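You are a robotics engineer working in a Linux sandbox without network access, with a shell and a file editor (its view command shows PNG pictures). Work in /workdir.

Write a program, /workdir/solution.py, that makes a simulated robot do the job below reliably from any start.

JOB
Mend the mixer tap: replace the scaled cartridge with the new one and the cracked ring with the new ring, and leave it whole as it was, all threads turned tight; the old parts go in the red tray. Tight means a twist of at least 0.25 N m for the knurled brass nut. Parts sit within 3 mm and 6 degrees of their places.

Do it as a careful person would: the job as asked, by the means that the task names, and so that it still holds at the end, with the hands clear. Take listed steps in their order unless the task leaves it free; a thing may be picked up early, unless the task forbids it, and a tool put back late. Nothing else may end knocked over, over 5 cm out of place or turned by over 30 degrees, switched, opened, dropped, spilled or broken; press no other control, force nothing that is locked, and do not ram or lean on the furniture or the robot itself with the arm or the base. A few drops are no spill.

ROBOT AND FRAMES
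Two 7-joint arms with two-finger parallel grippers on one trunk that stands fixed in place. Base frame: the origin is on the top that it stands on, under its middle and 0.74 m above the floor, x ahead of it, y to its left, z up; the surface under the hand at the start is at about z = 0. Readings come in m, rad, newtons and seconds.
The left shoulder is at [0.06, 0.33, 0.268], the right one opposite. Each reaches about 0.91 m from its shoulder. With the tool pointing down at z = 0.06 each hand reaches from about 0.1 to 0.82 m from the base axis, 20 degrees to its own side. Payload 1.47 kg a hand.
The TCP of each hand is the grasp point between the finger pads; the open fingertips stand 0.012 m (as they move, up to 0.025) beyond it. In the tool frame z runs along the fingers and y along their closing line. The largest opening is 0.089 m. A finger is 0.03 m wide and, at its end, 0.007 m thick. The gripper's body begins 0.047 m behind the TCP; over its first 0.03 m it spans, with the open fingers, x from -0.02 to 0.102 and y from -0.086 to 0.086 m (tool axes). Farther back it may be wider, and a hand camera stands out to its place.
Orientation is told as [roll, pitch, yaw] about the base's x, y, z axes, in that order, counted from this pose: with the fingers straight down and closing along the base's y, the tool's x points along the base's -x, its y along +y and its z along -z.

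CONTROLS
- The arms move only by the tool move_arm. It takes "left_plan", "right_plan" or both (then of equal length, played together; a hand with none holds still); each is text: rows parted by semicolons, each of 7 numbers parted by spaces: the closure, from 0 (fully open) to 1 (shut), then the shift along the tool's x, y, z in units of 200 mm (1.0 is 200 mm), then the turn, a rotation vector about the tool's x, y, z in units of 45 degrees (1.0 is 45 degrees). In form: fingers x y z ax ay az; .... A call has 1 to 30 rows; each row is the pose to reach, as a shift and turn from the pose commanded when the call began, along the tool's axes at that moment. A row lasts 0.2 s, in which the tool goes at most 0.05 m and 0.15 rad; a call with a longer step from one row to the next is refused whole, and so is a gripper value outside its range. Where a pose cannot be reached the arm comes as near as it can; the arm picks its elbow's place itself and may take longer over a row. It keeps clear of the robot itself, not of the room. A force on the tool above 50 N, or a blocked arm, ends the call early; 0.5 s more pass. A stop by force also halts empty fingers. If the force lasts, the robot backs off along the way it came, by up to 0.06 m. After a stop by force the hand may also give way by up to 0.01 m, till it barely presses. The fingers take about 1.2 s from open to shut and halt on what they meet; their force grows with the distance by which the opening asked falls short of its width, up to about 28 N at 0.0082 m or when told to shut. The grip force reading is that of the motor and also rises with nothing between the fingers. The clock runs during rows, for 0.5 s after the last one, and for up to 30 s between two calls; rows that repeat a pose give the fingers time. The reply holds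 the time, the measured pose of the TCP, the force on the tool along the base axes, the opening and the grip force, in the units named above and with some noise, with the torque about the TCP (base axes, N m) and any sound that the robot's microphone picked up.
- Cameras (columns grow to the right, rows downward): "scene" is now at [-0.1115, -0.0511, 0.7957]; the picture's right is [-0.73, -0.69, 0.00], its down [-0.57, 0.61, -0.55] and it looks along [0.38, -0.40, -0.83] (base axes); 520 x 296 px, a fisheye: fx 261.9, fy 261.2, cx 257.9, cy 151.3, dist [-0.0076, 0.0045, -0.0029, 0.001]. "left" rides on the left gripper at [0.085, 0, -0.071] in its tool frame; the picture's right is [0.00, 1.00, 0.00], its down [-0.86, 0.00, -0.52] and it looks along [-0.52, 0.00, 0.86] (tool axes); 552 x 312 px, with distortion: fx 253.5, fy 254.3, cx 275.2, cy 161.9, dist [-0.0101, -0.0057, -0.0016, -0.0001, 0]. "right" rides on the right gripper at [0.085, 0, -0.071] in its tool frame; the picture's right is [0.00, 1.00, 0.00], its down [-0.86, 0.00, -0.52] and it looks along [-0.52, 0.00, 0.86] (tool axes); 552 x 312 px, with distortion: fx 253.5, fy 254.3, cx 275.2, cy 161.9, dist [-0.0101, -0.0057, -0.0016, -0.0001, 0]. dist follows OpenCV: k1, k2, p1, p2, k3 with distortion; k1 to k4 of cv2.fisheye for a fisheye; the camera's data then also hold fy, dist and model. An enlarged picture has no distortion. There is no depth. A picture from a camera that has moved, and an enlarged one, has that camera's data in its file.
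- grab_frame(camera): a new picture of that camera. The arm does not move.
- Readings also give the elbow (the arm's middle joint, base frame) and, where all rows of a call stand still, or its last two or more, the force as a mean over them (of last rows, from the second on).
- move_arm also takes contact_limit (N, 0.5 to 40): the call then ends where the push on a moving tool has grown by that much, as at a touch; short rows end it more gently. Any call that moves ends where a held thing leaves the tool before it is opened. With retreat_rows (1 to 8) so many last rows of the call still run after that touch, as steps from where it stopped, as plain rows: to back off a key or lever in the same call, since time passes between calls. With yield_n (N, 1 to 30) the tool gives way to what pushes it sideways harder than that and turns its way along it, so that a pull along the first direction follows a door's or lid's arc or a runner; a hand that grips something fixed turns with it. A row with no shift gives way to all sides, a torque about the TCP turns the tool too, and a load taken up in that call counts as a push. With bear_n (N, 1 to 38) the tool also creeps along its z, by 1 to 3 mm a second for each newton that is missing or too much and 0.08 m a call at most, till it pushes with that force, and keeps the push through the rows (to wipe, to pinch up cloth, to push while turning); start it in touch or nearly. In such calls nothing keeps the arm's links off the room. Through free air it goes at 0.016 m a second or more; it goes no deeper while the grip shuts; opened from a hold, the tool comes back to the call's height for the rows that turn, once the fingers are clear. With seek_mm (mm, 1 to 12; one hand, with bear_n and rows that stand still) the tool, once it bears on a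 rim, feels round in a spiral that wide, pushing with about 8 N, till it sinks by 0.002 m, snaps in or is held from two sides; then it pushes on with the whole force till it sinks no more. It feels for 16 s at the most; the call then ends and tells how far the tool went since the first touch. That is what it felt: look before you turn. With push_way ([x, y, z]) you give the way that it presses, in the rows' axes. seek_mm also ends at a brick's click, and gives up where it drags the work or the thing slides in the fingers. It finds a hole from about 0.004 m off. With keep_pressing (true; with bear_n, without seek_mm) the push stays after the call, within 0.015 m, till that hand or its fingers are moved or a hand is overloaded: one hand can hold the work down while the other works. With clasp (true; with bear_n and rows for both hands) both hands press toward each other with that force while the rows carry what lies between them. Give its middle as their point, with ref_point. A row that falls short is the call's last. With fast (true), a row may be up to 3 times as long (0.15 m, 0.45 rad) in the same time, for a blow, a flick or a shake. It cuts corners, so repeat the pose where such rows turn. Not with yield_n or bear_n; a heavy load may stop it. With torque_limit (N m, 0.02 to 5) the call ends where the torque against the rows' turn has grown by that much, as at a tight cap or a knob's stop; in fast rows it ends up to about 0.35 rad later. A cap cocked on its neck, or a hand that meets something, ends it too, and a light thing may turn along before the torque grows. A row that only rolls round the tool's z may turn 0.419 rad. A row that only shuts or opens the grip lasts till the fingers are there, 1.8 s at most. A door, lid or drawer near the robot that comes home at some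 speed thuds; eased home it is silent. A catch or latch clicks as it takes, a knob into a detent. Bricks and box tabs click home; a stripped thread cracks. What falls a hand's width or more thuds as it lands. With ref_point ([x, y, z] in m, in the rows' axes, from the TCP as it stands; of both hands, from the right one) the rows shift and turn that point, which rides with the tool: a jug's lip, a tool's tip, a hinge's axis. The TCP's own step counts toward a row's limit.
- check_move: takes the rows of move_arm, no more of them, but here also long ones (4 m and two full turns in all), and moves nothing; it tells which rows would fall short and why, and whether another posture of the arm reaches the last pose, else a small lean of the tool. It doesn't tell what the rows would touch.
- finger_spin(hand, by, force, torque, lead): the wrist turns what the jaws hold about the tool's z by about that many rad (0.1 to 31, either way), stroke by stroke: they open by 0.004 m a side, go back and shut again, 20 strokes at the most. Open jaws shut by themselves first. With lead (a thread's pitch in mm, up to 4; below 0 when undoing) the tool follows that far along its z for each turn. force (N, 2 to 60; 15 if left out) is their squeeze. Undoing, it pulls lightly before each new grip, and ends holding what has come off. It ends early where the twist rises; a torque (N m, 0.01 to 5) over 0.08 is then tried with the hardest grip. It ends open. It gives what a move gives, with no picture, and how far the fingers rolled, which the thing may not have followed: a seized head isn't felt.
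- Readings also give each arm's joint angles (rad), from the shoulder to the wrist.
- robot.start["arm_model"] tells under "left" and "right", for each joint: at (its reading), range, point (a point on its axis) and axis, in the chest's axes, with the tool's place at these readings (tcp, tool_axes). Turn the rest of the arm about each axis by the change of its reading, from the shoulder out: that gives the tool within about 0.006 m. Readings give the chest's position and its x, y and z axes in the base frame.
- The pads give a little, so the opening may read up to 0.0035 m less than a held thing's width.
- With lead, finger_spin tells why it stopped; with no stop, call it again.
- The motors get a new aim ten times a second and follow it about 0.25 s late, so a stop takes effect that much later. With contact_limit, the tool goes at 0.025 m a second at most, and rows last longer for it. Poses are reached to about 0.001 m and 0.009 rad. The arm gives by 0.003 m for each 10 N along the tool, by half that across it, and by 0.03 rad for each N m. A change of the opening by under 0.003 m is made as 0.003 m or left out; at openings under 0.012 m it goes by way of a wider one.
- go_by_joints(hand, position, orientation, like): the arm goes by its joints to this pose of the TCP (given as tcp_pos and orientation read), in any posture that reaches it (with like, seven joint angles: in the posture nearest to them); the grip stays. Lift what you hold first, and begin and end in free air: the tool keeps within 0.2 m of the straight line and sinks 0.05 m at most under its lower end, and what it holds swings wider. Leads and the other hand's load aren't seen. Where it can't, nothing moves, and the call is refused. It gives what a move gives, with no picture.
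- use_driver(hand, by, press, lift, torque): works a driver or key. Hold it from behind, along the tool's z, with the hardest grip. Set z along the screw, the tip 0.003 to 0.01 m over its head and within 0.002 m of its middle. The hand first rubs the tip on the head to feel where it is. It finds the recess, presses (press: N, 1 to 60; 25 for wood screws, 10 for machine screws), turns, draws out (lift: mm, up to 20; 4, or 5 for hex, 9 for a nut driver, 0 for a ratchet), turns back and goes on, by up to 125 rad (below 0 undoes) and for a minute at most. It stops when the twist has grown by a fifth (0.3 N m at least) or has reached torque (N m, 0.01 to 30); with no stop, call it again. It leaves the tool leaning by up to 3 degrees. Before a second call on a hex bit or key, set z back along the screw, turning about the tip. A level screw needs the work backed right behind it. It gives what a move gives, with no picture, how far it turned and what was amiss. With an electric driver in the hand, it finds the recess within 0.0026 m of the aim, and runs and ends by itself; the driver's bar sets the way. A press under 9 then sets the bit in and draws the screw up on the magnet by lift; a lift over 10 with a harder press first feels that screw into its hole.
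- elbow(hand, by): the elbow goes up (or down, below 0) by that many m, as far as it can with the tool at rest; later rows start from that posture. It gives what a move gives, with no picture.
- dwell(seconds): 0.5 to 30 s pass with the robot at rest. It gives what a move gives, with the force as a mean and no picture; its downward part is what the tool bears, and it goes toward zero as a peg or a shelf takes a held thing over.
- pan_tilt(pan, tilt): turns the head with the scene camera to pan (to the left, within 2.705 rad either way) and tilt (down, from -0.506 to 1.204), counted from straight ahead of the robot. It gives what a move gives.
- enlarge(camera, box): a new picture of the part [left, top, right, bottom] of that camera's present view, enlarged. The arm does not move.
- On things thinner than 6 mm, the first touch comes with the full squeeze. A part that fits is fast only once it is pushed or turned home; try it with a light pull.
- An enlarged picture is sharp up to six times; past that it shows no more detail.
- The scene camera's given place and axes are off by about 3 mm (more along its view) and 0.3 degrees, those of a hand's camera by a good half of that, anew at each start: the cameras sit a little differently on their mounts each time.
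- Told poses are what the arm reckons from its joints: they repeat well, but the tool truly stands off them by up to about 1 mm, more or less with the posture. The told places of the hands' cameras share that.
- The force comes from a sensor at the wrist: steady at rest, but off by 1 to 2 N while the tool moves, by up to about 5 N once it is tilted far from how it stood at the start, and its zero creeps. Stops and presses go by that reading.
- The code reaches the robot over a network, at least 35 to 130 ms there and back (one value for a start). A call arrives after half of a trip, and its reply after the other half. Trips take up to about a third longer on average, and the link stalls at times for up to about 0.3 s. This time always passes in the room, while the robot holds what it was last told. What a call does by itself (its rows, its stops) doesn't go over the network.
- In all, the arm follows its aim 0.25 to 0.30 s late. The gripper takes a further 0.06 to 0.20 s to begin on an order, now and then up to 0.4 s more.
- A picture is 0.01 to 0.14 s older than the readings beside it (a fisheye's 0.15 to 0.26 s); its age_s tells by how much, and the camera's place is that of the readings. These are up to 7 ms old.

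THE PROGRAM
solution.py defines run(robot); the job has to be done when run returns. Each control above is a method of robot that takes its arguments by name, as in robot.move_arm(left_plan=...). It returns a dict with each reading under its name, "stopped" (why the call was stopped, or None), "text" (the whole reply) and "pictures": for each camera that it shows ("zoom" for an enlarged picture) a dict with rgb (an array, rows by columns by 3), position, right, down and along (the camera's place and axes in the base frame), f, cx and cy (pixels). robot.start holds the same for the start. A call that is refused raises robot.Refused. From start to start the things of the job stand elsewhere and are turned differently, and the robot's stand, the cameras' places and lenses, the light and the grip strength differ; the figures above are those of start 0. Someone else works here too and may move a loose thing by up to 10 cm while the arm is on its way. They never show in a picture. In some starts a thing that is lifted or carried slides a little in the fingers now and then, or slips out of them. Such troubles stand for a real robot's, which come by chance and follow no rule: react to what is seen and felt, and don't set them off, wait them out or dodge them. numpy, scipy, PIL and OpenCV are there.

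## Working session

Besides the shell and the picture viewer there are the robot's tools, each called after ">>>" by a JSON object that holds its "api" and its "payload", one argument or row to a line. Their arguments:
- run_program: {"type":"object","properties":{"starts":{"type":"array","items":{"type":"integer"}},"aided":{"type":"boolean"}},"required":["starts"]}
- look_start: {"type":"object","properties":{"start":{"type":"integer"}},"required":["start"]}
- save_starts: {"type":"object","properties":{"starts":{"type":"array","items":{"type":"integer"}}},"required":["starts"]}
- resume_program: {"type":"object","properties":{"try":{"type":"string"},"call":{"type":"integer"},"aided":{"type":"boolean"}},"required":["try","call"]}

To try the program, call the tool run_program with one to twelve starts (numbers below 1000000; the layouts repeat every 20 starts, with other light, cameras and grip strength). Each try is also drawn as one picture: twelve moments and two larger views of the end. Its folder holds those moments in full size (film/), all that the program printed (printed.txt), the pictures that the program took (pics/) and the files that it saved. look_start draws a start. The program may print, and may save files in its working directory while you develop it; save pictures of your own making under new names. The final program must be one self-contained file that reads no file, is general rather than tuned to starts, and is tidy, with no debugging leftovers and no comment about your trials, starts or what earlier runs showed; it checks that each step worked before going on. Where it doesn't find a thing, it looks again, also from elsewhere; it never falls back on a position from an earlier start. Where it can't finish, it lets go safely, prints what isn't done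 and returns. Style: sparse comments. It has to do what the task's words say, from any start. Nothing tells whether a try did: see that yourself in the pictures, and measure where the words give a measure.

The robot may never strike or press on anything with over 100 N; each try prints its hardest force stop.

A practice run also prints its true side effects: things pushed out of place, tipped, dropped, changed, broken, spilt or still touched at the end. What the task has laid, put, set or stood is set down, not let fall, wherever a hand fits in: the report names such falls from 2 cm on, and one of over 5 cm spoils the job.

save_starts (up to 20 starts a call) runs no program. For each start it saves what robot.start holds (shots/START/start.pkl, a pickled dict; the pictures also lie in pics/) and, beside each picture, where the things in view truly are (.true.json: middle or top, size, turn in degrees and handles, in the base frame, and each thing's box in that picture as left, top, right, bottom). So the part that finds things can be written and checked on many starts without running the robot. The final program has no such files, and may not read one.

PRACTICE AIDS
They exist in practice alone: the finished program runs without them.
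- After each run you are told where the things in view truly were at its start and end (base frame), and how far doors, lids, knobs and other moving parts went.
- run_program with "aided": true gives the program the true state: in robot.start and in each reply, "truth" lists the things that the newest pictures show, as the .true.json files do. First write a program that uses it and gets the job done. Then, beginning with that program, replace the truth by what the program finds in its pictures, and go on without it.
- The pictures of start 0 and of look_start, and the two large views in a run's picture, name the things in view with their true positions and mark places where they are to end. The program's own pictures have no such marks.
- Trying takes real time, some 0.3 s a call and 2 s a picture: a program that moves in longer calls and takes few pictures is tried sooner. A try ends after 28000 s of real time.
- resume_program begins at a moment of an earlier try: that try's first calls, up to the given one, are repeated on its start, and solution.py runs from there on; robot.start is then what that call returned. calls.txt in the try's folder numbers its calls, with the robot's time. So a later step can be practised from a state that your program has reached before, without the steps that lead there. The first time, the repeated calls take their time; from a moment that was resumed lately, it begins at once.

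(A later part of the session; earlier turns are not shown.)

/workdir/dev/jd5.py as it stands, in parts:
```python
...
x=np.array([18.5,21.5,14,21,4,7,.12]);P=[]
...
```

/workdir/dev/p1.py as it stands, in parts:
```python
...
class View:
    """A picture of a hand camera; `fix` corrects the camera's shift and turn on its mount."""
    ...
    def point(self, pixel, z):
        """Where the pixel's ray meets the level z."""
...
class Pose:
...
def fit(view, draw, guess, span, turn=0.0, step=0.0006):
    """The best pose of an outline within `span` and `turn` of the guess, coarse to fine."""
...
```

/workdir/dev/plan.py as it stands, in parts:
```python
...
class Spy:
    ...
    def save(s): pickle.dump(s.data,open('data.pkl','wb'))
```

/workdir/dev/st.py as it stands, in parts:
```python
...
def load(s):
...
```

View /workdir/runs/060_start116/film.png

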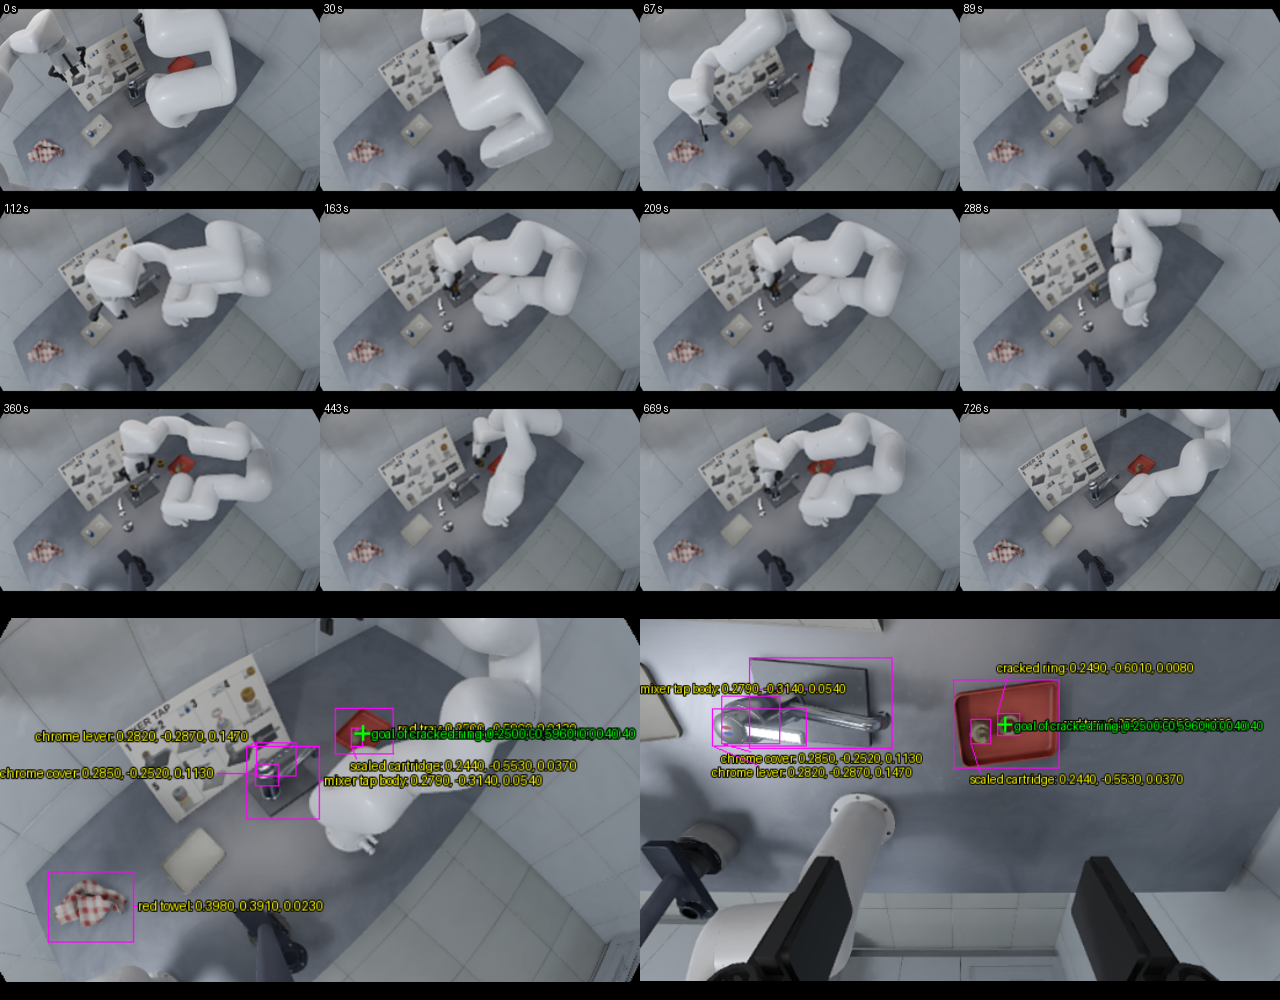

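>>> {"api": "run_program", "payload": {
  "starts": [125,126,127,128,129,130,131,132,133,134,135,136]
}}

```text
start 125: the program ran to its end; ended at 655 s after 358 calls; force stops 0; side effects: none; picture: runs/061_start125/film.png
truly, at the start (base frame, m): mixer tap body middle [0.26, 0.007, 0.054], turned -74.0 degrees; new cartridge middle [0.387, 0.334, 0.037], turned -67.0 degrees; new ring middle [0.416, 0.27, 0.008], turned -67.0 degrees; chrome cover middle [0.243, 0.067, 0.113], turned -74.0 degrees; chrome lever middle [0.253, 0.033, 0.147], turned -74.0 degrees; scrap tray top [0.363, -0.3, 0.004], turned -99.0 degrees; leaflet middle [0.572, -0.102, 0.133], turned -86.0 degrees; red tray middle [0.363, -0.3, 0.013], turned -99.0 degrees; parts tray middle [0.402, 0.303, 0.006], turned -67.0 degrees
truly, at the end (base frame, m): mixer tap body middle [0.259, 0.008, 0.054], turned -73.0 degrees; new cartridge middle [0.24, 0.067, 0.111], turned -74.0 degrees; chrome cover middle [0.241, 0.068, 0.113], turned -74.0 degrees; chrome lever middle [0.252, 0.034, 0.147], turned -73.0 degrees; scaled cartridge middle [0.355, -0.339, 0.037], turned -135.0 degrees; cracked ring middle [0.365, -0.295, 0.008], turned -63.0 degrees; scrap tray top [0.364, -0.3, 0.004], turned -99.0 degrees
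The tap is mended, and the old parts are in the red tray.

start 126: the program ran to its end; ended at 646 s after 342 calls; force stops 0; side effects: none; picture: runs/061_start126/film.png
truly, at the start (base frame, m): mixer tap body middle [0.255, -0.184, 0.054], turned -94.0 degrees; new cartridge middle [0.244, 0.088, 0.037], turned -97.0 degrees; new ring middle [0.237, 0.018, 0.008], turned -97.0 degrees; chrome cover middle [0.26, -0.122, 0.113], turned -94.0 degrees; chrome lever middle [0.257, -0.157, 0.147], turned -94.0 degrees; scrap tray top [0.271, -0.569, 0.004], turned -95.0 degrees; leaflet middle [0.459, -0.196, 0.133], turned -87.0 degrees; red tray middle [0.271, -0.569, 0.013], turned -95.0 degrees; parts tray middle [0.241, 0.053, 0.006], turned -97.0 degrees
truly, at the end (base frame, m): mixer tap body middle [0.254, -0.185, 0.054], turned -94.0 degrees; new cartridge middle [0.256, -0.123, 0.111], turned -93.0 degrees; new ring middle [0.258, -0.123, 0.116], turned 169.0 degrees; chrome cover middle [0.258, -0.123, 0.113], turned -93.0 degrees; chrome lever middle [0.255, -0.158, 0.147], turned -95.0 degrees; scaled cartridge middle [0.278, -0.525, 0.037], turned 165.0 degrees; cracked ring middle [0.272, -0.572, 0.008], turned 136.0 degrees; scrap tray top [0.271, -0.569, 0.004], turned -95.0 degrees; red towel middle [0.349, 0.44, 0.023], its own corners [[0.388, 0.47, 0.006], [0.394, 0.557, 0.015], [0.361, 0.427, 0.056], [0.271, 0.323, 0.001]], 20% lying open; red tray middle [0.271, -0.569, 0.013], turned -95.0 degrees
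The tap is mended, and the old parts are in the red tray.

start 127: the program ran to its end; ended at 630 s after 349 calls; force stops 0; side effects: none; picture: runs/061_start127/film.png
truly, at the start (base frame, m): mixer tap body middle [0.3, -0.299, 0.054], turned -100.0 degrees; new cartridge middle [0.346, 0.019, 0.037], turned -99.0 degrees; new ring middle [0.337, -0.051, 0.008], turned -99.0 degrees; chrome cover middle [0.311, -0.238, 0.113], turned -100.0 degrees; chrome lever middle [0.305, -0.272, 0.147], turned -100.0 degrees; scrap tray top [0.401, -0.558, 0.004], turned -107.0 degrees; red tray middle [0.401, -0.558, 0.013], turned -107.0 degrees; parts tray middle [0.342, -0.016, 0.006], turned -99.0 degrees; leaflet middle [0.56, -0.166, 0.133], turned -99.0 degrees
truly, at the end (base frame, m): mixer tap body middle [0.299, -0.298, 0.054], turned -98.0 degrees; new cartridge middle [0.307, -0.237, 0.111], turned -99.0 degrees; new ring middle [0.309, -0.237, 0.116], turned 163.0 degrees; chrome cover middle [0.308, -0.237, 0.113], turned -97.0 degrees; chrome lever middle [0.303, -0.272, 0.147], turned -99.0 degrees; scaled cartridge middle [0.41, -0.517, 0.037], turned -150.0 degrees; cracked ring middle [0.398, -0.564, 0.008], turned 135.0 degrees; scrap tray top [0.401, -0.558, 0.004], turned -107.0 degrees; red tray middle [0.401, -0.558, 0.013], turned -107.0 degrees; red towel middle [0.448, 0.391, 0.023], its own corners [[0.488, 0.42, 0.006], [0.494, 0.508, 0.015], [0.461, 0.377, 0.056], [0.371, 0.273, 0.001]], 20% lying open
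The tap is mended, and the old parts are in the red tray.

start 128: the program ran to its end; ended at 658 s after 385 calls; force stops 0; side effects: none; picture: runs/061_start128/film.png
truly, at the start (base frame, m): mixer tap body middle [0.386, 0.046, 0.054], turned -56.0 degrees; new cartridge middle [0.424, 0.314, 0.037], turned -72.0 degrees; new ring middle [0.446, 0.248, 0.008], turned -72.0 degrees; chrome cover middle [0.351, 0.097, 0.113], turned -56.0 degrees; chrome lever middle [0.371, 0.068, 0.147], turned -56.0 degrees; scrap tray top [0.445, -0.238, 0.004], turned -97.0 degrees; red tray middle [0.445, -0.238, 0.013], turned -97.0 degrees; leaflet middle [0.641, -0.03, 0.133], turned -92.0 degrees; parts tray middle [0.436, 0.281, 0.006], turned -72.0 degrees
truly, at the end (base frame, m): mixer tap body middle [0.385, 0.046, 0.054], turned -56.0 degrees; new cartridge middle [0.349, 0.097, 0.111], turned -57.0 degrees; chrome cover middle [0.35, 0.098, 0.113], turned -56.0 degrees; chrome lever middle [0.37, 0.069, 0.147], turned -56.0 degrees; scaled cartridge middle [0.434, -0.277, 0.037], turned -120.0 degrees; cracked ring middle [0.445, -0.235, 0.008], turned 150.0 degrees; scrap tray top [0.445, -0.238, 0.004], turned -97.0 degrees
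The tap is mended, and the old parts are in the red tray.

start 129: the program ran to its end; ended at 658 s after 369 calls; force stops 0; side effects: none; picture: runs/061_start129/film.png
truly, at the start (base frame, m): mixer tap body middle [0.266, 0.007, 0.054], turned -142.0 degrees; new cartridge middle [0.344, 0.312, 0.037], turned -101.0 degrees; new ring middle [0.333, 0.243, 0.008], turned -101.0 degrees; chrome cover middle [0.315, 0.046, 0.113], turned -142.0 degrees; chrome lever middle [0.287, 0.024, 0.147], turned -142.0 degrees; scrap tray top [0.381, -0.269, 0.004], turned -90.0 degrees; leaflet middle [0.567, 0.07, 0.133], turned -86.0 degrees; parts tray middle [0.339, 0.277, 0.006], turned -101.0 degrees; red tray middle [0.381, -0.269, 0.013], turned -90.0 degrees
truly, at the end (base frame, m): mixer tap body middle [0.266, 0.009, 0.054], turned -140.0 degrees; new cartridge middle [0.313, 0.05, 0.111], turned -140.0 degrees; chrome cover middle [0.314, 0.048, 0.113], turned -139.0 degrees; chrome lever middle [0.286, 0.027, 0.147], turned -141.0 degrees; scaled cartridge middle [0.379, -0.308, 0.037], turned -180.0 degrees; cracked ring middle [0.381, -0.262, 0.008], turned -103.0 degrees; scrap tray top [0.381, -0.269, 0.004], turned -90.0 degrees; red towel middle [0.448, 0.641, 0.023], its own corners [[0.488, 0.67, 0.006], [0.494, 0.758, 0.015], [0.461, 0.627, 0.056], [0.37, 0.523, 0.001]], 20% lying open
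The tap is mended, and the old parts are in the red tray.

start 130: the program ran to its end; ended at 603 s after 341 calls; force stops 0; side effects: none; picture: runs/061_start130/film.png
truly, at the start (base frame, m): mixer tap body middle [0.32, -0.323, 0.054], turned -138.0 degrees; new cartridge middle [0.371, -0.01, 0.037], turned -100.0 degrees; new ring middle [0.361, -0.079, 0.008], turned -100.0 degrees; chrome cover middle [0.366, -0.281, 0.113], turned -138.0 degrees; chrome lever middle [0.34, -0.305, 0.147], turned -138.0 degrees; scrap tray top [0.336, -0.563, 0.004], turned -120.0 degrees; leaflet middle [0.565, -0.298, 0.133], turned -87.0 degrees; red tray middle [0.336, -0.563, 0.013], turned -120.0 degrees; parts tray middle [0.367, -0.044, 0.006], turned -100.0 degrees
truly, at the end (base frame, m): mixer tap body middle [0.318, -0.324, 0.054], turned -138.0 degrees; new cartridge middle [0.363, -0.281, 0.111], turned -137.0 degrees; new ring middle [0.364, -0.283, 0.116], turned 123.0 degrees; chrome cover middle [0.364, -0.282, 0.113], turned -140.0 degrees; chrome lever middle [0.338, -0.306, 0.147], turned -138.0 degrees; scaled cartridge middle [0.357, -0.525, 0.037], turned 180.0 degrees; cracked ring middle [0.333, -0.568, 0.008], turned 120.0 degrees; scrap tray top [0.336, -0.563, 0.004], turned -120.0 degrees; red tray middle [0.336, -0.563, 0.013], turned -120.0 degrees
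The tap is mended, and the old parts are in the red tray.

start 131: the program ran to its end; ended at 599 s after 345 calls; force stops 0; side effects: none; picture: runs/061_start131/film.png
truly, at the start (base frame, m): mixer tap body middle [0.242, -0.254, 0.054], turned -128.0 degrees; new cartridge middle [0.277, 0.018, 0.037], turned -71.0 degrees; new ring middle [0.302, -0.048, 0.008], turned -71.0 degrees; chrome cover middle [0.28, -0.205, 0.113], turned -128.0 degrees; chrome lever middle [0.259, -0.233, 0.147], turned -128.0 degrees; leaflet middle [0.529, -0.169, 0.133], turned -89.0 degrees; parts tray middle [0.29, -0.015, 0.006], turned -71.0 degrees; red tray middle [0.247, -0.576, 0.013], turned -96.0 degrees
truly, at the end (base frame, m): mixer tap body middle [0.24, -0.257, 0.054], turned -127.0 degrees; new cartridge middle [0.276, -0.207, 0.111], turned -128.0 degrees; new ring middle [0.277, -0.208, 0.116], turned 161.0 degrees; chrome cover middle [0.277, -0.208, 0.113], turned -123.0 degrees; chrome lever middle [0.256, -0.235, 0.147], turned -128.0 degrees; scaled cartridge middle [0.255, -0.533, 0.037], turned 150.0 degrees; cracked ring middle [0.249, -0.58, 0.008], turned 120.0 degrees; scrap tray top [0.247, -0.576, 0.004], turned -96.0 degrees; red tray middle [0.247, -0.576, 0.013], turned -96.0 degrees; red towel middle [0.398, 0.391, 0.023], its own corners [[0.438, 0.42, 0.006], [0.444, 0.508, 0.015], [0.411, 0.377, 0.056], [0.321, 0.273, 0.001]], 20% lying open
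The tap is mended, and the old parts are in the red tray.

start 132: the program ran to its end; ended at 583 s after 351 calls; force stops 0; side effects: none; picture: runs/061_start132/film.png
truly, at the start (base frame, m): mixer tap body middle [0.265, 0.087, 0.054], turned -73.0 degrees; new cartridge middle [0.351, 0.38, 0.037], turned -97.0 degrees; new ring middle [0.344, 0.311, 0.008], turned -97.0 degrees; chrome cover middle [0.246, 0.146, 0.113], turned -73.0 degrees; chrome lever middle [0.257, 0.113, 0.147], turned -73.0 degrees; scrap tray top [0.371, -0.178, 0.004], turned -70.0 degrees; leaflet middle [0.57, 0.155, 0.133], turned -87.0 degrees; red tray middle [0.371, -0.178, 0.013], turned -70.0 degrees; parts tray middle [0.348, 0.345, 0.006], turned -97.0 degrees
truly, at the end (base frame, m): mixer tap body middle [0.264, 0.088, 0.054], turned -72.0 degrees; new cartridge middle [0.244, 0.147, 0.111], turned -72.0 degrees; chrome cover middle [0.245, 0.147, 0.113], turned -72.0 degrees; chrome lever middle [0.256, 0.114, 0.147], turned -73.0 degrees; scaled cartridge middle [0.357, -0.137, 0.037], turned -90.0 degrees; cracked ring middle [0.372, -0.183, 0.008], turned -45.0 degrees; scrap tray top [0.371, -0.178, 0.004], turned -70.0 degrees
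The tap is mended, and the old parts are in the red tray.

start 133: the program ran to its end; ended at 636 s after 368 calls; force stops 0; side effects: none; picture: runs/061_start133/film.png
truly, at the start (base frame, m): mixer tap body middle [0.339, 0.012, 0.054], turned -140.0 degrees; new cartridge middle [0.384, 0.347, 0.037], turned -79.0 degrees; new ring middle [0.399, 0.279, 0.008], turned -79.0 degrees; chrome cover middle [0.386, 0.051, 0.113], turned -140.0 degrees; chrome lever middle [0.359, 0.029, 0.147], turned -140.0 degrees; scrap tray top [0.396, -0.224, 0.004], turned -90.0 degrees; leaflet middle [0.588, 0.079, 0.133], turned -87.0 degrees; red tray middle [0.396, -0.224, 0.013], turned -90.0 degrees; parts tray middle [0.393, 0.313, 0.006], turned -79.0 degrees
truly, at the end (base frame, m): mixer tap body middle [0.338, 0.013, 0.054], turned -139.0 degrees; new cartridge middle [0.385, 0.055, 0.111], turned -140.0 degrees; chrome cover middle [0.385, 0.054, 0.113], turned -139.0 degrees; chrome lever middle [0.358, 0.031, 0.147], turned -140.0 degrees; scaled cartridge middle [0.394, -0.18, 0.037], turned -165.0 degrees; cracked ring middle [0.397, -0.229, 0.008], turned 165.0 degrees; scrap tray top [0.396, -0.224, 0.004], turned -90.0 degrees
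The tap is mended, and the old parts are in the red tray.

start 134: the program ran to its end; ended at 829 s after 468 calls; force stops 0; side effects: none; picture: runs/061_start134/film.png
truly, at the start (base frame, m): mixer tap body middle [0.334, -0.38, 0.054], turned -127.0 degrees; new cartridge middle [0.333, -0.027, 0.037], turned -80.0 degrees; new ring middle [0.346, -0.095, 0.008], turned -80.0 degrees; chrome cover middle [0.371, -0.33, 0.113], turned -127.0 degrees; chrome lever middle [0.35, -0.358, 0.147], turned -127.0 degrees; scrap tray top [0.342, -0.647, 0.004], turned -92.0 degrees; parts tray middle [0.34, -0.061, 0.006], turned -80.0 degrees; leaflet middle [0.587, -0.374, 0.133], turned -91.0 degrees
truly, at the end (base frame, m): mixer tap body middle [0.333, -0.379, 0.054], turned -126.0 degrees; new cartridge middle [0.368, -0.328, 0.111], turned -126.0 degrees; new ring middle [0.369, -0.328, 0.116], turned 152.0 degrees; chrome cover middle [0.369, -0.329, 0.113], turned -125.0 degrees; chrome lever middle [0.348, -0.357, 0.147], turned -126.0 degrees; scaled cartridge middle [0.345, -0.605, 0.037], turned 180.0 degrees; cracked ring middle [0.344, -0.654, 0.008], turned -177.0 degrees; scrap tray top [0.343, -0.648, 0.004], turned -92.0 degrees; red tray middle [0.343, -0.648, 0.013], turned -92.0 degrees
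The tap is mended, and the old parts are in the red tray.

start 135: the program ran to its end; ended at 663 s after 387 calls; force stops 0; side effects: none; picture: runs/061_start135/film.png
truly, at the start (base frame, m): mixer tap body middle [0.309, -0.033, 0.054], turned -95.0 degrees; new cartridge middle [0.383, 0.297, 0.037], turned -100.0 degrees; new ring middle [0.373, 0.228, 0.008], turned -100.0 degrees; chrome cover middle [0.314, 0.029, 0.113], turned -95.0 degrees; chrome lever middle [0.311, -0.006, 0.147], turned -95.0 degrees; scrap tray top [0.321, -0.312, 0.004], turned -104.0 degrees; leaflet middle [0.525, -0.092, 0.133], turned -91.0 degrees; red tray middle [0.321, -0.312, 0.013], turned -104.0 degrees; parts tray middle [0.378, 0.263, 0.006], turned -100.0 degrees
truly, at the end (base frame, m): mixer tap body middle [0.307, -0.034, 0.054], turned -93.0 degrees; new cartridge middle [0.31, 0.028, 0.111], turned -94.0 degrees; chrome cover middle [0.311, 0.028, 0.113], turned -91.0 degrees; chrome lever middle [0.309, -0.007, 0.147], turned -93.0 degrees; scaled cartridge middle [0.307, -0.35, 0.037], turned -150.0 degrees; cracked ring middle [0.325, -0.307, 0.008], turned -74.0 degrees; scrap tray top [0.321, -0.312, 0.004], turned -104.0 degrees; red towel middle [0.448, 0.641, 0.023], its own corners [[0.488, 0.67, 0.006], [0.494, 0.758, 0.015], [0.461, 0.627, 0.056], [0.37, 0.523, 0.001]], 20% lying open
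The tap is mended, and the old parts are in the red tray.

start 136: the program ran to its end; ended at 590 s after 351 calls; force stops 0; side effects: none; picture: runs/061_start136/film.png
truly, at the start (base frame, m): mixer tap body middle [0.284, -0.314, 0.054], turned -99.0 degrees; new cartridge middle [0.276, 0.068, 0.037], turned -85.0 degrees; new ring middle [0.285, -0.001, 0.008], turned -85.0 degrees; chrome cover middle [0.294, -0.253, 0.113], turned -99.0 degrees; chrome lever middle [0.289, -0.287, 0.147], turned -99.0 degrees; leaflet middle [0.489, -0.208, 0.133], turned -94.0 degrees; red tray middle [0.249, -0.596, 0.013], turned -82.0 degrees; parts tray middle [0.281, 0.034, 0.006], turned -85.0 degrees
truly, at the end (base frame, m): mixer tap body middle [0.282, -0.314, 0.054], turned -97.0 degrees; new cartridge middle [0.288, -0.252, 0.111], turned -97.0 degrees; new ring middle [0.29, -0.252, 0.116], turned 178.0 degrees; chrome cover middle [0.289, -0.253, 0.113], turned -96.0 degrees; chrome lever middle [0.285, -0.288, 0.147], turned -98.0 degrees; scaled cartridge middle [0.243, -0.553, 0.037], turned -165.0 degrees; cracked ring middle [0.249, -0.6, 0.008], turned -164.0 degrees; scrap tray top [0.249, -0.596, 0.004], turned -82.0 degrees; red tray middle [0.249, -0.596, 0.013], turned -82.0 degrees; red towel middle [0.399, 0.39, 0.023], its own corners [[0.438, 0.42, 0.006], [0.444, 0.507, 0.015], [0.411, 0.377, 0.056], [0.321, 0.273, 0.001]], 20% lying open
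The tap is mended, and the old parts are in the red tray.
```

```bash
cd /workdir && python3 - <<'E'
import glob,itertools
from PIL import Image, ImageDraw
for r in ('061_start136','061_start134','060_start116','061_start128','061_start135'):
    c=[l.split()[-1] for l in open(f'runs/{r}/calls.txt') if l[0].isdigit()]
    print(r,'spins at',[i+1 for i,x in enumerate(c) if x=='finger_spin'],'frames at',[i+1 for i,x in enumerate(c) if x=='grab_frame'],len(c))
def sheet(r,out,lo):
    fs=[f for f in sorted(glob.glob(f'runs/{r}/pics/*.png')) if int(f.split('/')[-1][:3])>=lo]
    w,h,cols=150,125,10
    W=Image.new('RGB',(w*cols,h*((len(fs)+cols-1)//cols)));d=ImageDraw.Draw(W)
    for k,f in enumerate(fs):
        i=Image.open(f).convert('RGB');i.thumbnail((w,h));W.paste(i,(k%cols*w,k//cols*h));d.text((k%cols*w+2,k//cols*h+2),f.split('/')[-1][:3],fill=(255,255,0))
    W.save(out)
sheet('061_start134','pics/s134.png',50);sheet('060_start116','pics/s116.png',50)
E
```

```text
061_start136 spins at [267] frames at [5, 11, 14, 16, 38, 47, 155, 163, 184, 192, 195, 321] 351
061_start134 spins at [393, 394] frames at [5, 9, 12, 14, 36, 45, 177, 185, 207, 218, 221, 234, 239, 266, 281, 287, 298, 365, 438] 468
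060_start116 spins at [375] frames at [5, 11, 14, 16, 37, 46, 202, 210, 234, 245, 248, 318, 344, 427] 457
061_start128 spins at [305, 306] frames at [5, 9, 11, 13, 34, 43, 168, 176, 196, 207, 210, 278, 354] 385
061_start135 spins at [312, 313] frames at [5, 11, 14, 16, 37, 46, 171, 179, 200, 208, 211, 282, 357] 387
```

View /workdir/pics/s134.png

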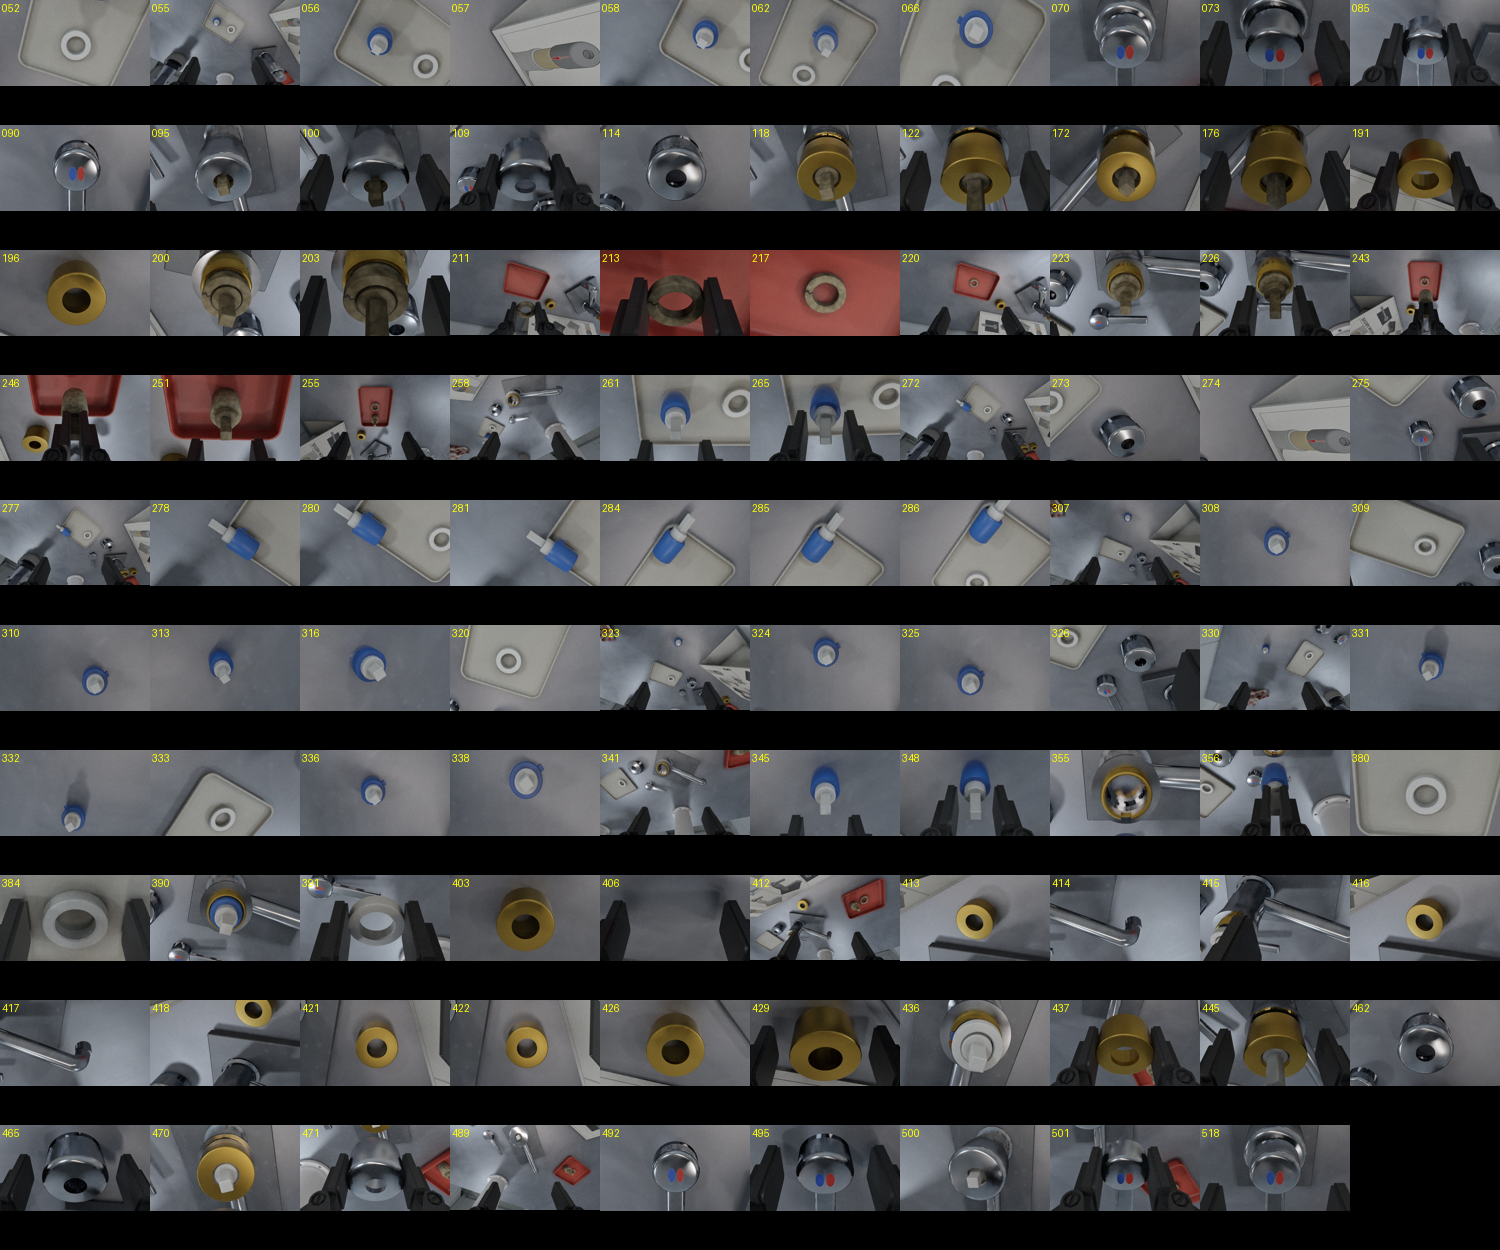

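View /workdir/pics/s116.png

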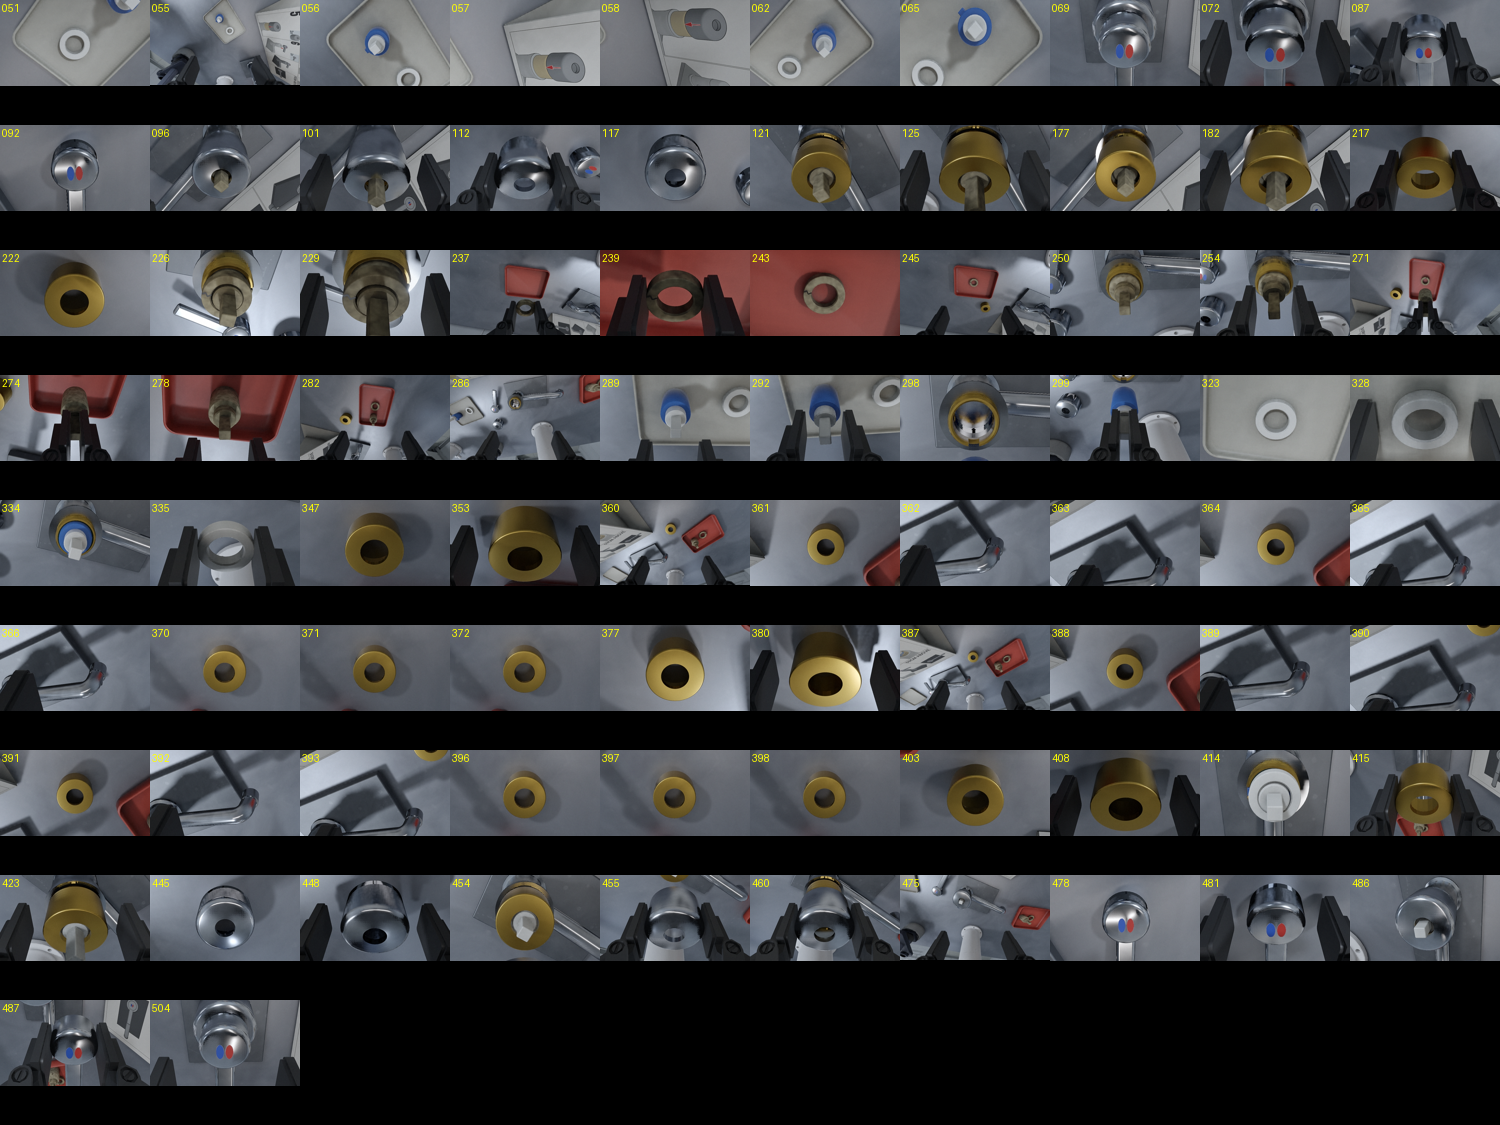

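```bash
cd /workdir && sed -n 304,320p runs/060_start116/calls.txt | tr '\n' ';'; echo; sed -n 333,345p runs/060_start116/calls.txt | tr '\n' ';'; echo; cat runs/060_start116/pics/353_zoom.json | tr -d ' \n' | cut -c1-500; echo; sed -n '/^def fit/,/^def find_dots/p' dev/p1.py; cat > /tmp/q.py <<'E'
import sys,json,numpy as np
sys.dont_write_bytecode=True
sys.path.insert(0,'/workdir')
from solution import *
from PIL import Image
def V(r,n):
    j=json.load(open(f'runs/{r}/pics/{n:03d}_zoom.json'));j['rgb']=np.array(Image.open(f'runs/{r}/pics/{n:03d}_zoom.png').convert('RGB'));return View(j)
for n in (222,347,353,377,380,403,408):
    v=V('060_start116',n);h,w=v.picture['rgb'].shape[:2]
    if n==222: xy=v.point([w/2,h/2],0.013)
    p=fit(v,nut_outline,Pose(np.r_[xy,0]),(0.008,0.008,0));xy=p.xy
    q=fit(v,nut_outline,Pose(np.r_[xy,0]),(0.003,0.003,0))
    z=fit(v,nut_outline,Pose(np.r_[xy,0]),(0.003,0.003,0.004))
    print(n,np.round(p.place*1e3,1),round(p.score,3),round(q.score,3),np.round(z.place*1e3,1),round(z.score,3),np.round(v.place*1e3))
E
python3 /tmp/q.py
```

```text
304 439.4 s move_arm;305 440.7 s move_arm;306 440.8 s enlarge;307 442.2 s move_arm;308 443.1 s move_arm;309 444.1 s move_arm;310 446.7 s move_arm;311 446.7 s enlarge;312 449.1 s move_arm;313 450.8 s move_arm;314 452.6 s move_arm;315 453.5 s move_arm;316 455.5 s move_arm;317 456.6 s move_arm;318 456.7 s grab_frame;319 457.1 s enlarge;320 457.1 s enlarge;
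333 470.4 s move_arm;334 470.4 s enlarge;335 471.9 s move_arm;336 474.4 s move_arm;337 474.5 s enlarge;338 476.7 s move_arm;339 478.2 s move_arm;340 480.0 s move_arm;341 481.0 s move_arm;342 483.5 s move_arm;343 484.7 s move_arm;344 484.7 s grab_frame;345 485.1 s enlarge;
{"position":[0.4378,-0.4953,0.0986],"right":[0.2564,-0.9666,0.002],"down":[-0.8276,-0.2184,0.5172],"along":[-0.4994,-0.1343,-0.8558],"f":616.1,"cx":267.8,"cy":14.2,"age_s":0.083}

def fit(view, draw, guess, span, turn=0.0, step=0.0006):
    """The best pose of an outline within `span` and `turn` of the guess, coarse to fine."""
    place, yaw, span = np.array(guess.place, float), guess.yaw, np.array(span, float)
    pixels = view.f[0] / np.linalg.norm(place - view.place)
    lever = max(0.012, 0.6 * np.abs(draw(1000 * (view.place - place))[:, :2]).max())
    while True:
        field = view.field(max(0.7, 0.5 * step * pixels))
        places = place + grid(*[steps(half, step) for half in span]).reshape(-1, 3)
        yaws, every = yaw + steps(turn, step / lever), max(1, int(step / 0.0008))
        scores = np.array([support(view, field, draw(1000 * (view.place - place) @ about_z(y))[::every], y, places)
                           for y in yaws])
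        i, j = np.unravel_index(scores.argmax(), scores.shape)
        place, yaw = places[j], yaws[i]
        if step < 1e-4:
            return Pose(place, yaw, scores[i, j], guess.tilt)
        span, turn = np.minimum(span, 2.2 * step), min(turn, 1.5 * step / lever)
        step /= 2.6
222 [ 354.6 -513.4    0. ] 0.492 0.492 [ 354.1 -513.6    1. ] 0.523 [ 282. -556.  186.]
347 [ 356.5 -518.9    0. ] 0.512 0.512 [ 357.  -518.6    1.1] 0.548 [ 439. -496.  186.]
353 [ 356.3 -518.4    0. ] 0.419 0.419 [ 357.7 -518.1    1.2] 0.474 [ 438. -495.   99.]
377 [ 348.2 -513.1    0. ] 0.06 0.06 [ 347.9 -513.9    2.2] 0.065 [ 330. -574.  186.]
380 [ 351.1 -503.7    0. ] 0.062 0.063 [ 351.4 -506.9    2.7] 0.072 [ 330. -575.   99.]
403 [ 358.8 -503.9    0. ] 0.023 0.023 [ 3.587e+02 -5.038e+02  3.000e-01] 0.023 [ 252. -471.  186.]
408 [ 359.2 -495.8    0. ] 0.049 0.048 [ 356.8 -494.6    2.2] 0.059 [ 252. -471.   98.]
```

```bash
cd /workdir && sed -n 224,234p runs/061_start134/calls.txt | tr '\n' ';'; cat > solution.py <<'E'
def run(robot):
    s=robot.start
    print(s.get('stopped'),s['right_tcp_pos'],s['right_finger_gap'])
    print([l[:200] for l in s.get('text','').split('\n') if not l.startswith(('left_','right_','t:','chest','head'))])
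E
python3 - <<'E'
import glob
for r in sorted(glob.glob('runs/06[01]_start*')):
    c=[l.split()[-1] for l in open(f'{r}/calls.txt') if l[0].isdigit()]
    print(r[5:],len(c),'frames',c.count('grab_frame'),'zooms',c.count('enlarge'),'spins',c.count('finger_spin'))
E
```

```text
224 349.1 s enlarge;225 350.7 s move_arm;226 353.1 s move_arm;227 353.2 s enlarge;228 355.5 s move_arm;229 356.9 s move_arm;230 358.5 s move_arm;231 359.4 s move_arm;232 361.2 s move_arm;233 362.5 s move_arm;234 362.6 s grab_frame;060_start109 360 frames 12 zooms 65 spins 2
060_start116 457 frames 14 zooms 85 spins 1
060_start117 344 frames 12 zooms 57 spins 2
060_start260912 344 frames 12 zooms 58 spins 2
061_start125 358 frames 12 zooms 62 spins 2
061_start126 342 frames 12 zooms 57 spins 2
061_start127 349 frames 12 zooms 60 spins 2
061_start128 385 frames 13 zooms 73 spins 2
061_start129 369 frames 12 zooms 65 spins 2
061_start130 341 frames 12 zooms 58 spins 2
061_start131 345 frames 12 zooms 63 spins 2
061_start132 351 frames 12 zooms 58 spins 1
061_start133 368 frames 13 zooms 71 spins 2
061_start134 468 frames 19 zooms 95 spins 2
061_start135 387 frames 13 zooms 76 spins 2
061_start136 351 frames 12 zooms 60 spins 1
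```

>>> {"api": "resume_program", "payload": {
  "try": "060_start116",
  "call": 313
}}

```text
start 116: the program ran to its end; ended at 451 s after 0 calls; force stops 0; side effects: none; picture: runs/062_start116/film.png
truly, at the start (base frame, m): mixer tap body middle [0.284, -0.314, 0.054], turned -99.0 degrees; new cartridge middle [0.276, 0.068, 0.037], turned -85.0 degrees; new ring middle [0.285, -0.001, 0.008], turned -85.0 degrees; chrome cover middle [0.294, -0.253, 0.113], turned -99.0 degrees; chrome lever middle [0.289, -0.287, 0.147], turned -99.0 degrees; scrap tray top [0.25, -0.596, 0.004], turned -82.0 degrees; leaflet middle [0.489, -0.208, 0.133], turned -94.0 degrees; parts tray middle [0.281, 0.034, 0.006], turned -85.0 degrees; red tray middle [0.25, -0.596, 0.013], turned -82.0 degrees
truly, at the end (base frame, m): mixer tap body middle [0.279, -0.316, 0.054], turned -96.0 degrees; new cartridge middle [0.284, -0.253, 0.111], turned -96.0 degrees; new ring middle [0.286, -0.253, 0.116], turned 180.0 degrees; knurled brass nut middle [0.354, -0.493, 0.013], turned -70.0 degrees; chrome cover middle [0.177, -0.108, 0.018], turned -134.0 degrees; chrome lever middle [0.291, -0.148, 0.014], turned -28.0 degrees; scaled cartridge middle [0.244, -0.553, 0.037], turned -165.0 degrees; cracked ring middle [0.249, -0.601, 0.008], turned -178.0 degrees; scrap tray top [0.25, -0.596, 0.004], turned -82.0 degrees; red tray middle [0.25, -0.596, 0.013], turned -82.0 degrees; leaflet middle [0.489, -0.208, 0.133], turned -94.0 degrees; red towel middle [0.398, 0.391, 0.023], its own corners [[0.438, 0.42, 0.006], [0.444, 0.508, 0.015], [0.411, 0.377, 0.056], [0.321, 0.273, 0.001]], 20% lying open
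stopped in row 5 (right hand): the held thing left the tool; the commanded pose is now the measured one [0.3556, -0.5167, 0.1388] 0.0139
["right joints allow a turn about the tool's z of: [3.84, -3.142]", 'stopped in row 5 (right hand): the held thing left the tool; the commanded pose is now the measured one']
```

>>> {"api": "resume_program", "payload": {
  "try": "060_start116",
  "call": 339
}}

```text
start 116: the program ran to its end; ended at 479 s after 0 calls; force stops 0; side effects: mixer nut is still touched; picture: runs/063_start116/film.png
truly, at the start (base frame, m): mixer tap body middle [0.284, -0.314, 0.054], turned -99.0 degrees; new cartridge middle [0.276, 0.068, 0.037], turned -85.0 degrees; new ring middle [0.285, -0.001, 0.008], turned -85.0 degrees; chrome cover middle [0.294, -0.253, 0.113], turned -99.0 degrees; chrome lever middle [0.289, -0.287, 0.147], turned -99.0 degrees; scrap tray top [0.25, -0.596, 0.004], turned -82.0 degrees; leaflet middle [0.489, -0.208, 0.133], turned -94.0 degrees; parts tray middle [0.281, 0.034, 0.006], turned -85.0 degrees; red tray middle [0.25, -0.596, 0.013], turned -82.0 degrees
truly, at the end (base frame, m): mixer tap body middle [0.279, -0.316, 0.054], turned -96.0 degrees; new cartridge middle [0.284, -0.253, 0.111], turned -96.0 degrees; new ring middle [0.286, -0.253, 0.116], turned 180.0 degrees; knurled brass nut middle [0.354, -0.493, 0.185], turned -70.0 degrees; chrome cover middle [0.177, -0.108, 0.018], turned -134.0 degrees; chrome lever middle [0.291, -0.148, 0.014], turned -28.0 degrees; scaled cartridge middle [0.244, -0.553, 0.037], turned -165.0 degrees; red tray middle [0.25, -0.596, 0.013], turned -82.0 degrees; leaflet middle [0.489, -0.208, 0.133], turned -94.0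 degrees; red towel middle [0.398, 0.391, 0.023], its own corners [[0.438, 0.42, 0.006], [0.444, 0.508, 0.015], [0.411, 0.377, 0.056], [0.321, 0.273, 0.001]], 20% lying open
None [0.3535, -0.493, 0.1998] 0.0452
["right joints allow a turn about the tool's z of: [2.618, -5.411]"]
```

```bash
cd /workdir && cp dev/final_e.py solution.py && md5sum solution.py && python3 - <<'E'
import glob
from PIL import Image, ImageDraw
def pics(r):
    c=[l.split() for l in open(f'{r}/calls.txt') if l[0].isdigit()]
    ns=[int(x[0]) for x in c if x[-1] in('enlarge','grab_frame')]
    fs=sorted(glob.glob(f'{r}/pics/*.png'));fs=fs[len(fs)-len(ns):]
    return c,list(zip(ns,fs))
w,h,cols=210,125,7
W=Image.new('RGB',(w*cols,h*6));d=ImageDraw.Draw(W)
def put(k,f,t):
    i=Image.open(f).convert('RGB');i.thumbnail((w,h));W.paste(i,(k%cols*w,k//cols*h));d.text((k%cols*w+2,k//cols*h+2),t,fill=(255,255,0))
for row,s in enumerate((128,133,135)):
    c,P=pics(f'runs/061_start{s}')
    fr=[int(x[0]) for x in c if x[-1]=='grab_frame'];print(s,fr)
    n=fr[-2];i=[a for a,_ in P].index(n)
    print([(x[0],x[1],x[-1][:4]) for x in c[n-10:n]])
    for k,j in enumerate(range(i-3,i+4)): put(row*cols+k,P[j][1],f'{s}:{P[j][0]}')
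for k,r in enumerate(sorted(glob.glob('runs/06[01]_start*'))):
    c,P=pics(r);n=[int(x[0]) for x in c if x[-1]=='finger_spin'][0]
    B=[p for p in P if p[0]<n];j=max(i for i in range(len(B)-1) if B[i+1][0]==B[i][0]+1)
    put(21+k,B[j][1],r[14:])
W.save('pics/m.png')
E
```

```text
9f0d2a9bedbab89adec81d9b53fffbb2  solution.py
128 [5, 9, 11, 13, 34, 43, 168, 176, 196, 207, 210, 278, 354]
[('269', '413.7', 'move'), ('270', '416.3', 'move'), ('271', '416.3', 'enla'), ('272', '418.7', 'move'), ('273', '420.2', 'move'), ('274', '422.0', 'move'), ('275', '423.0', 'move'), ('276', '425.2', 'move'), ('277', '426.4', 'move'), ('278', '426.5', 'grab')]
133 [5, 11, 14, 16, 36, 46, 155, 163, 184, 192, 195, 264, 338]
[('255', '390.9', 'move'), ('256', '393.5', 'move'), ('257', '393.6', 'enla'), ('258', '395.9', 'move'), ('259', '397.4', 'move'), ('260', '399.2', 'move'), ('261', '400.4', 'move'), ('262', '402.2', 'move'), ('263', '403.4', 'move'), ('264', '403.5', 'grab')]
135 [5, 11, 14, 16, 37, 46, 171, 179, 200, 208, 211, 282, 357]
[('273', '422.8', 'move'), ('274', '425.4', 'move'), ('275', '425.4', 'enla'), ('276', '427.8', 'move'), ('277', '429.2', 'move'), ('278', '431.0', 'move'), ('279', '432.1', 'move'), ('280', '433.9', 'move'), ('281', '435.1', 'move'), ('282', '435.1', 'grab')]
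```

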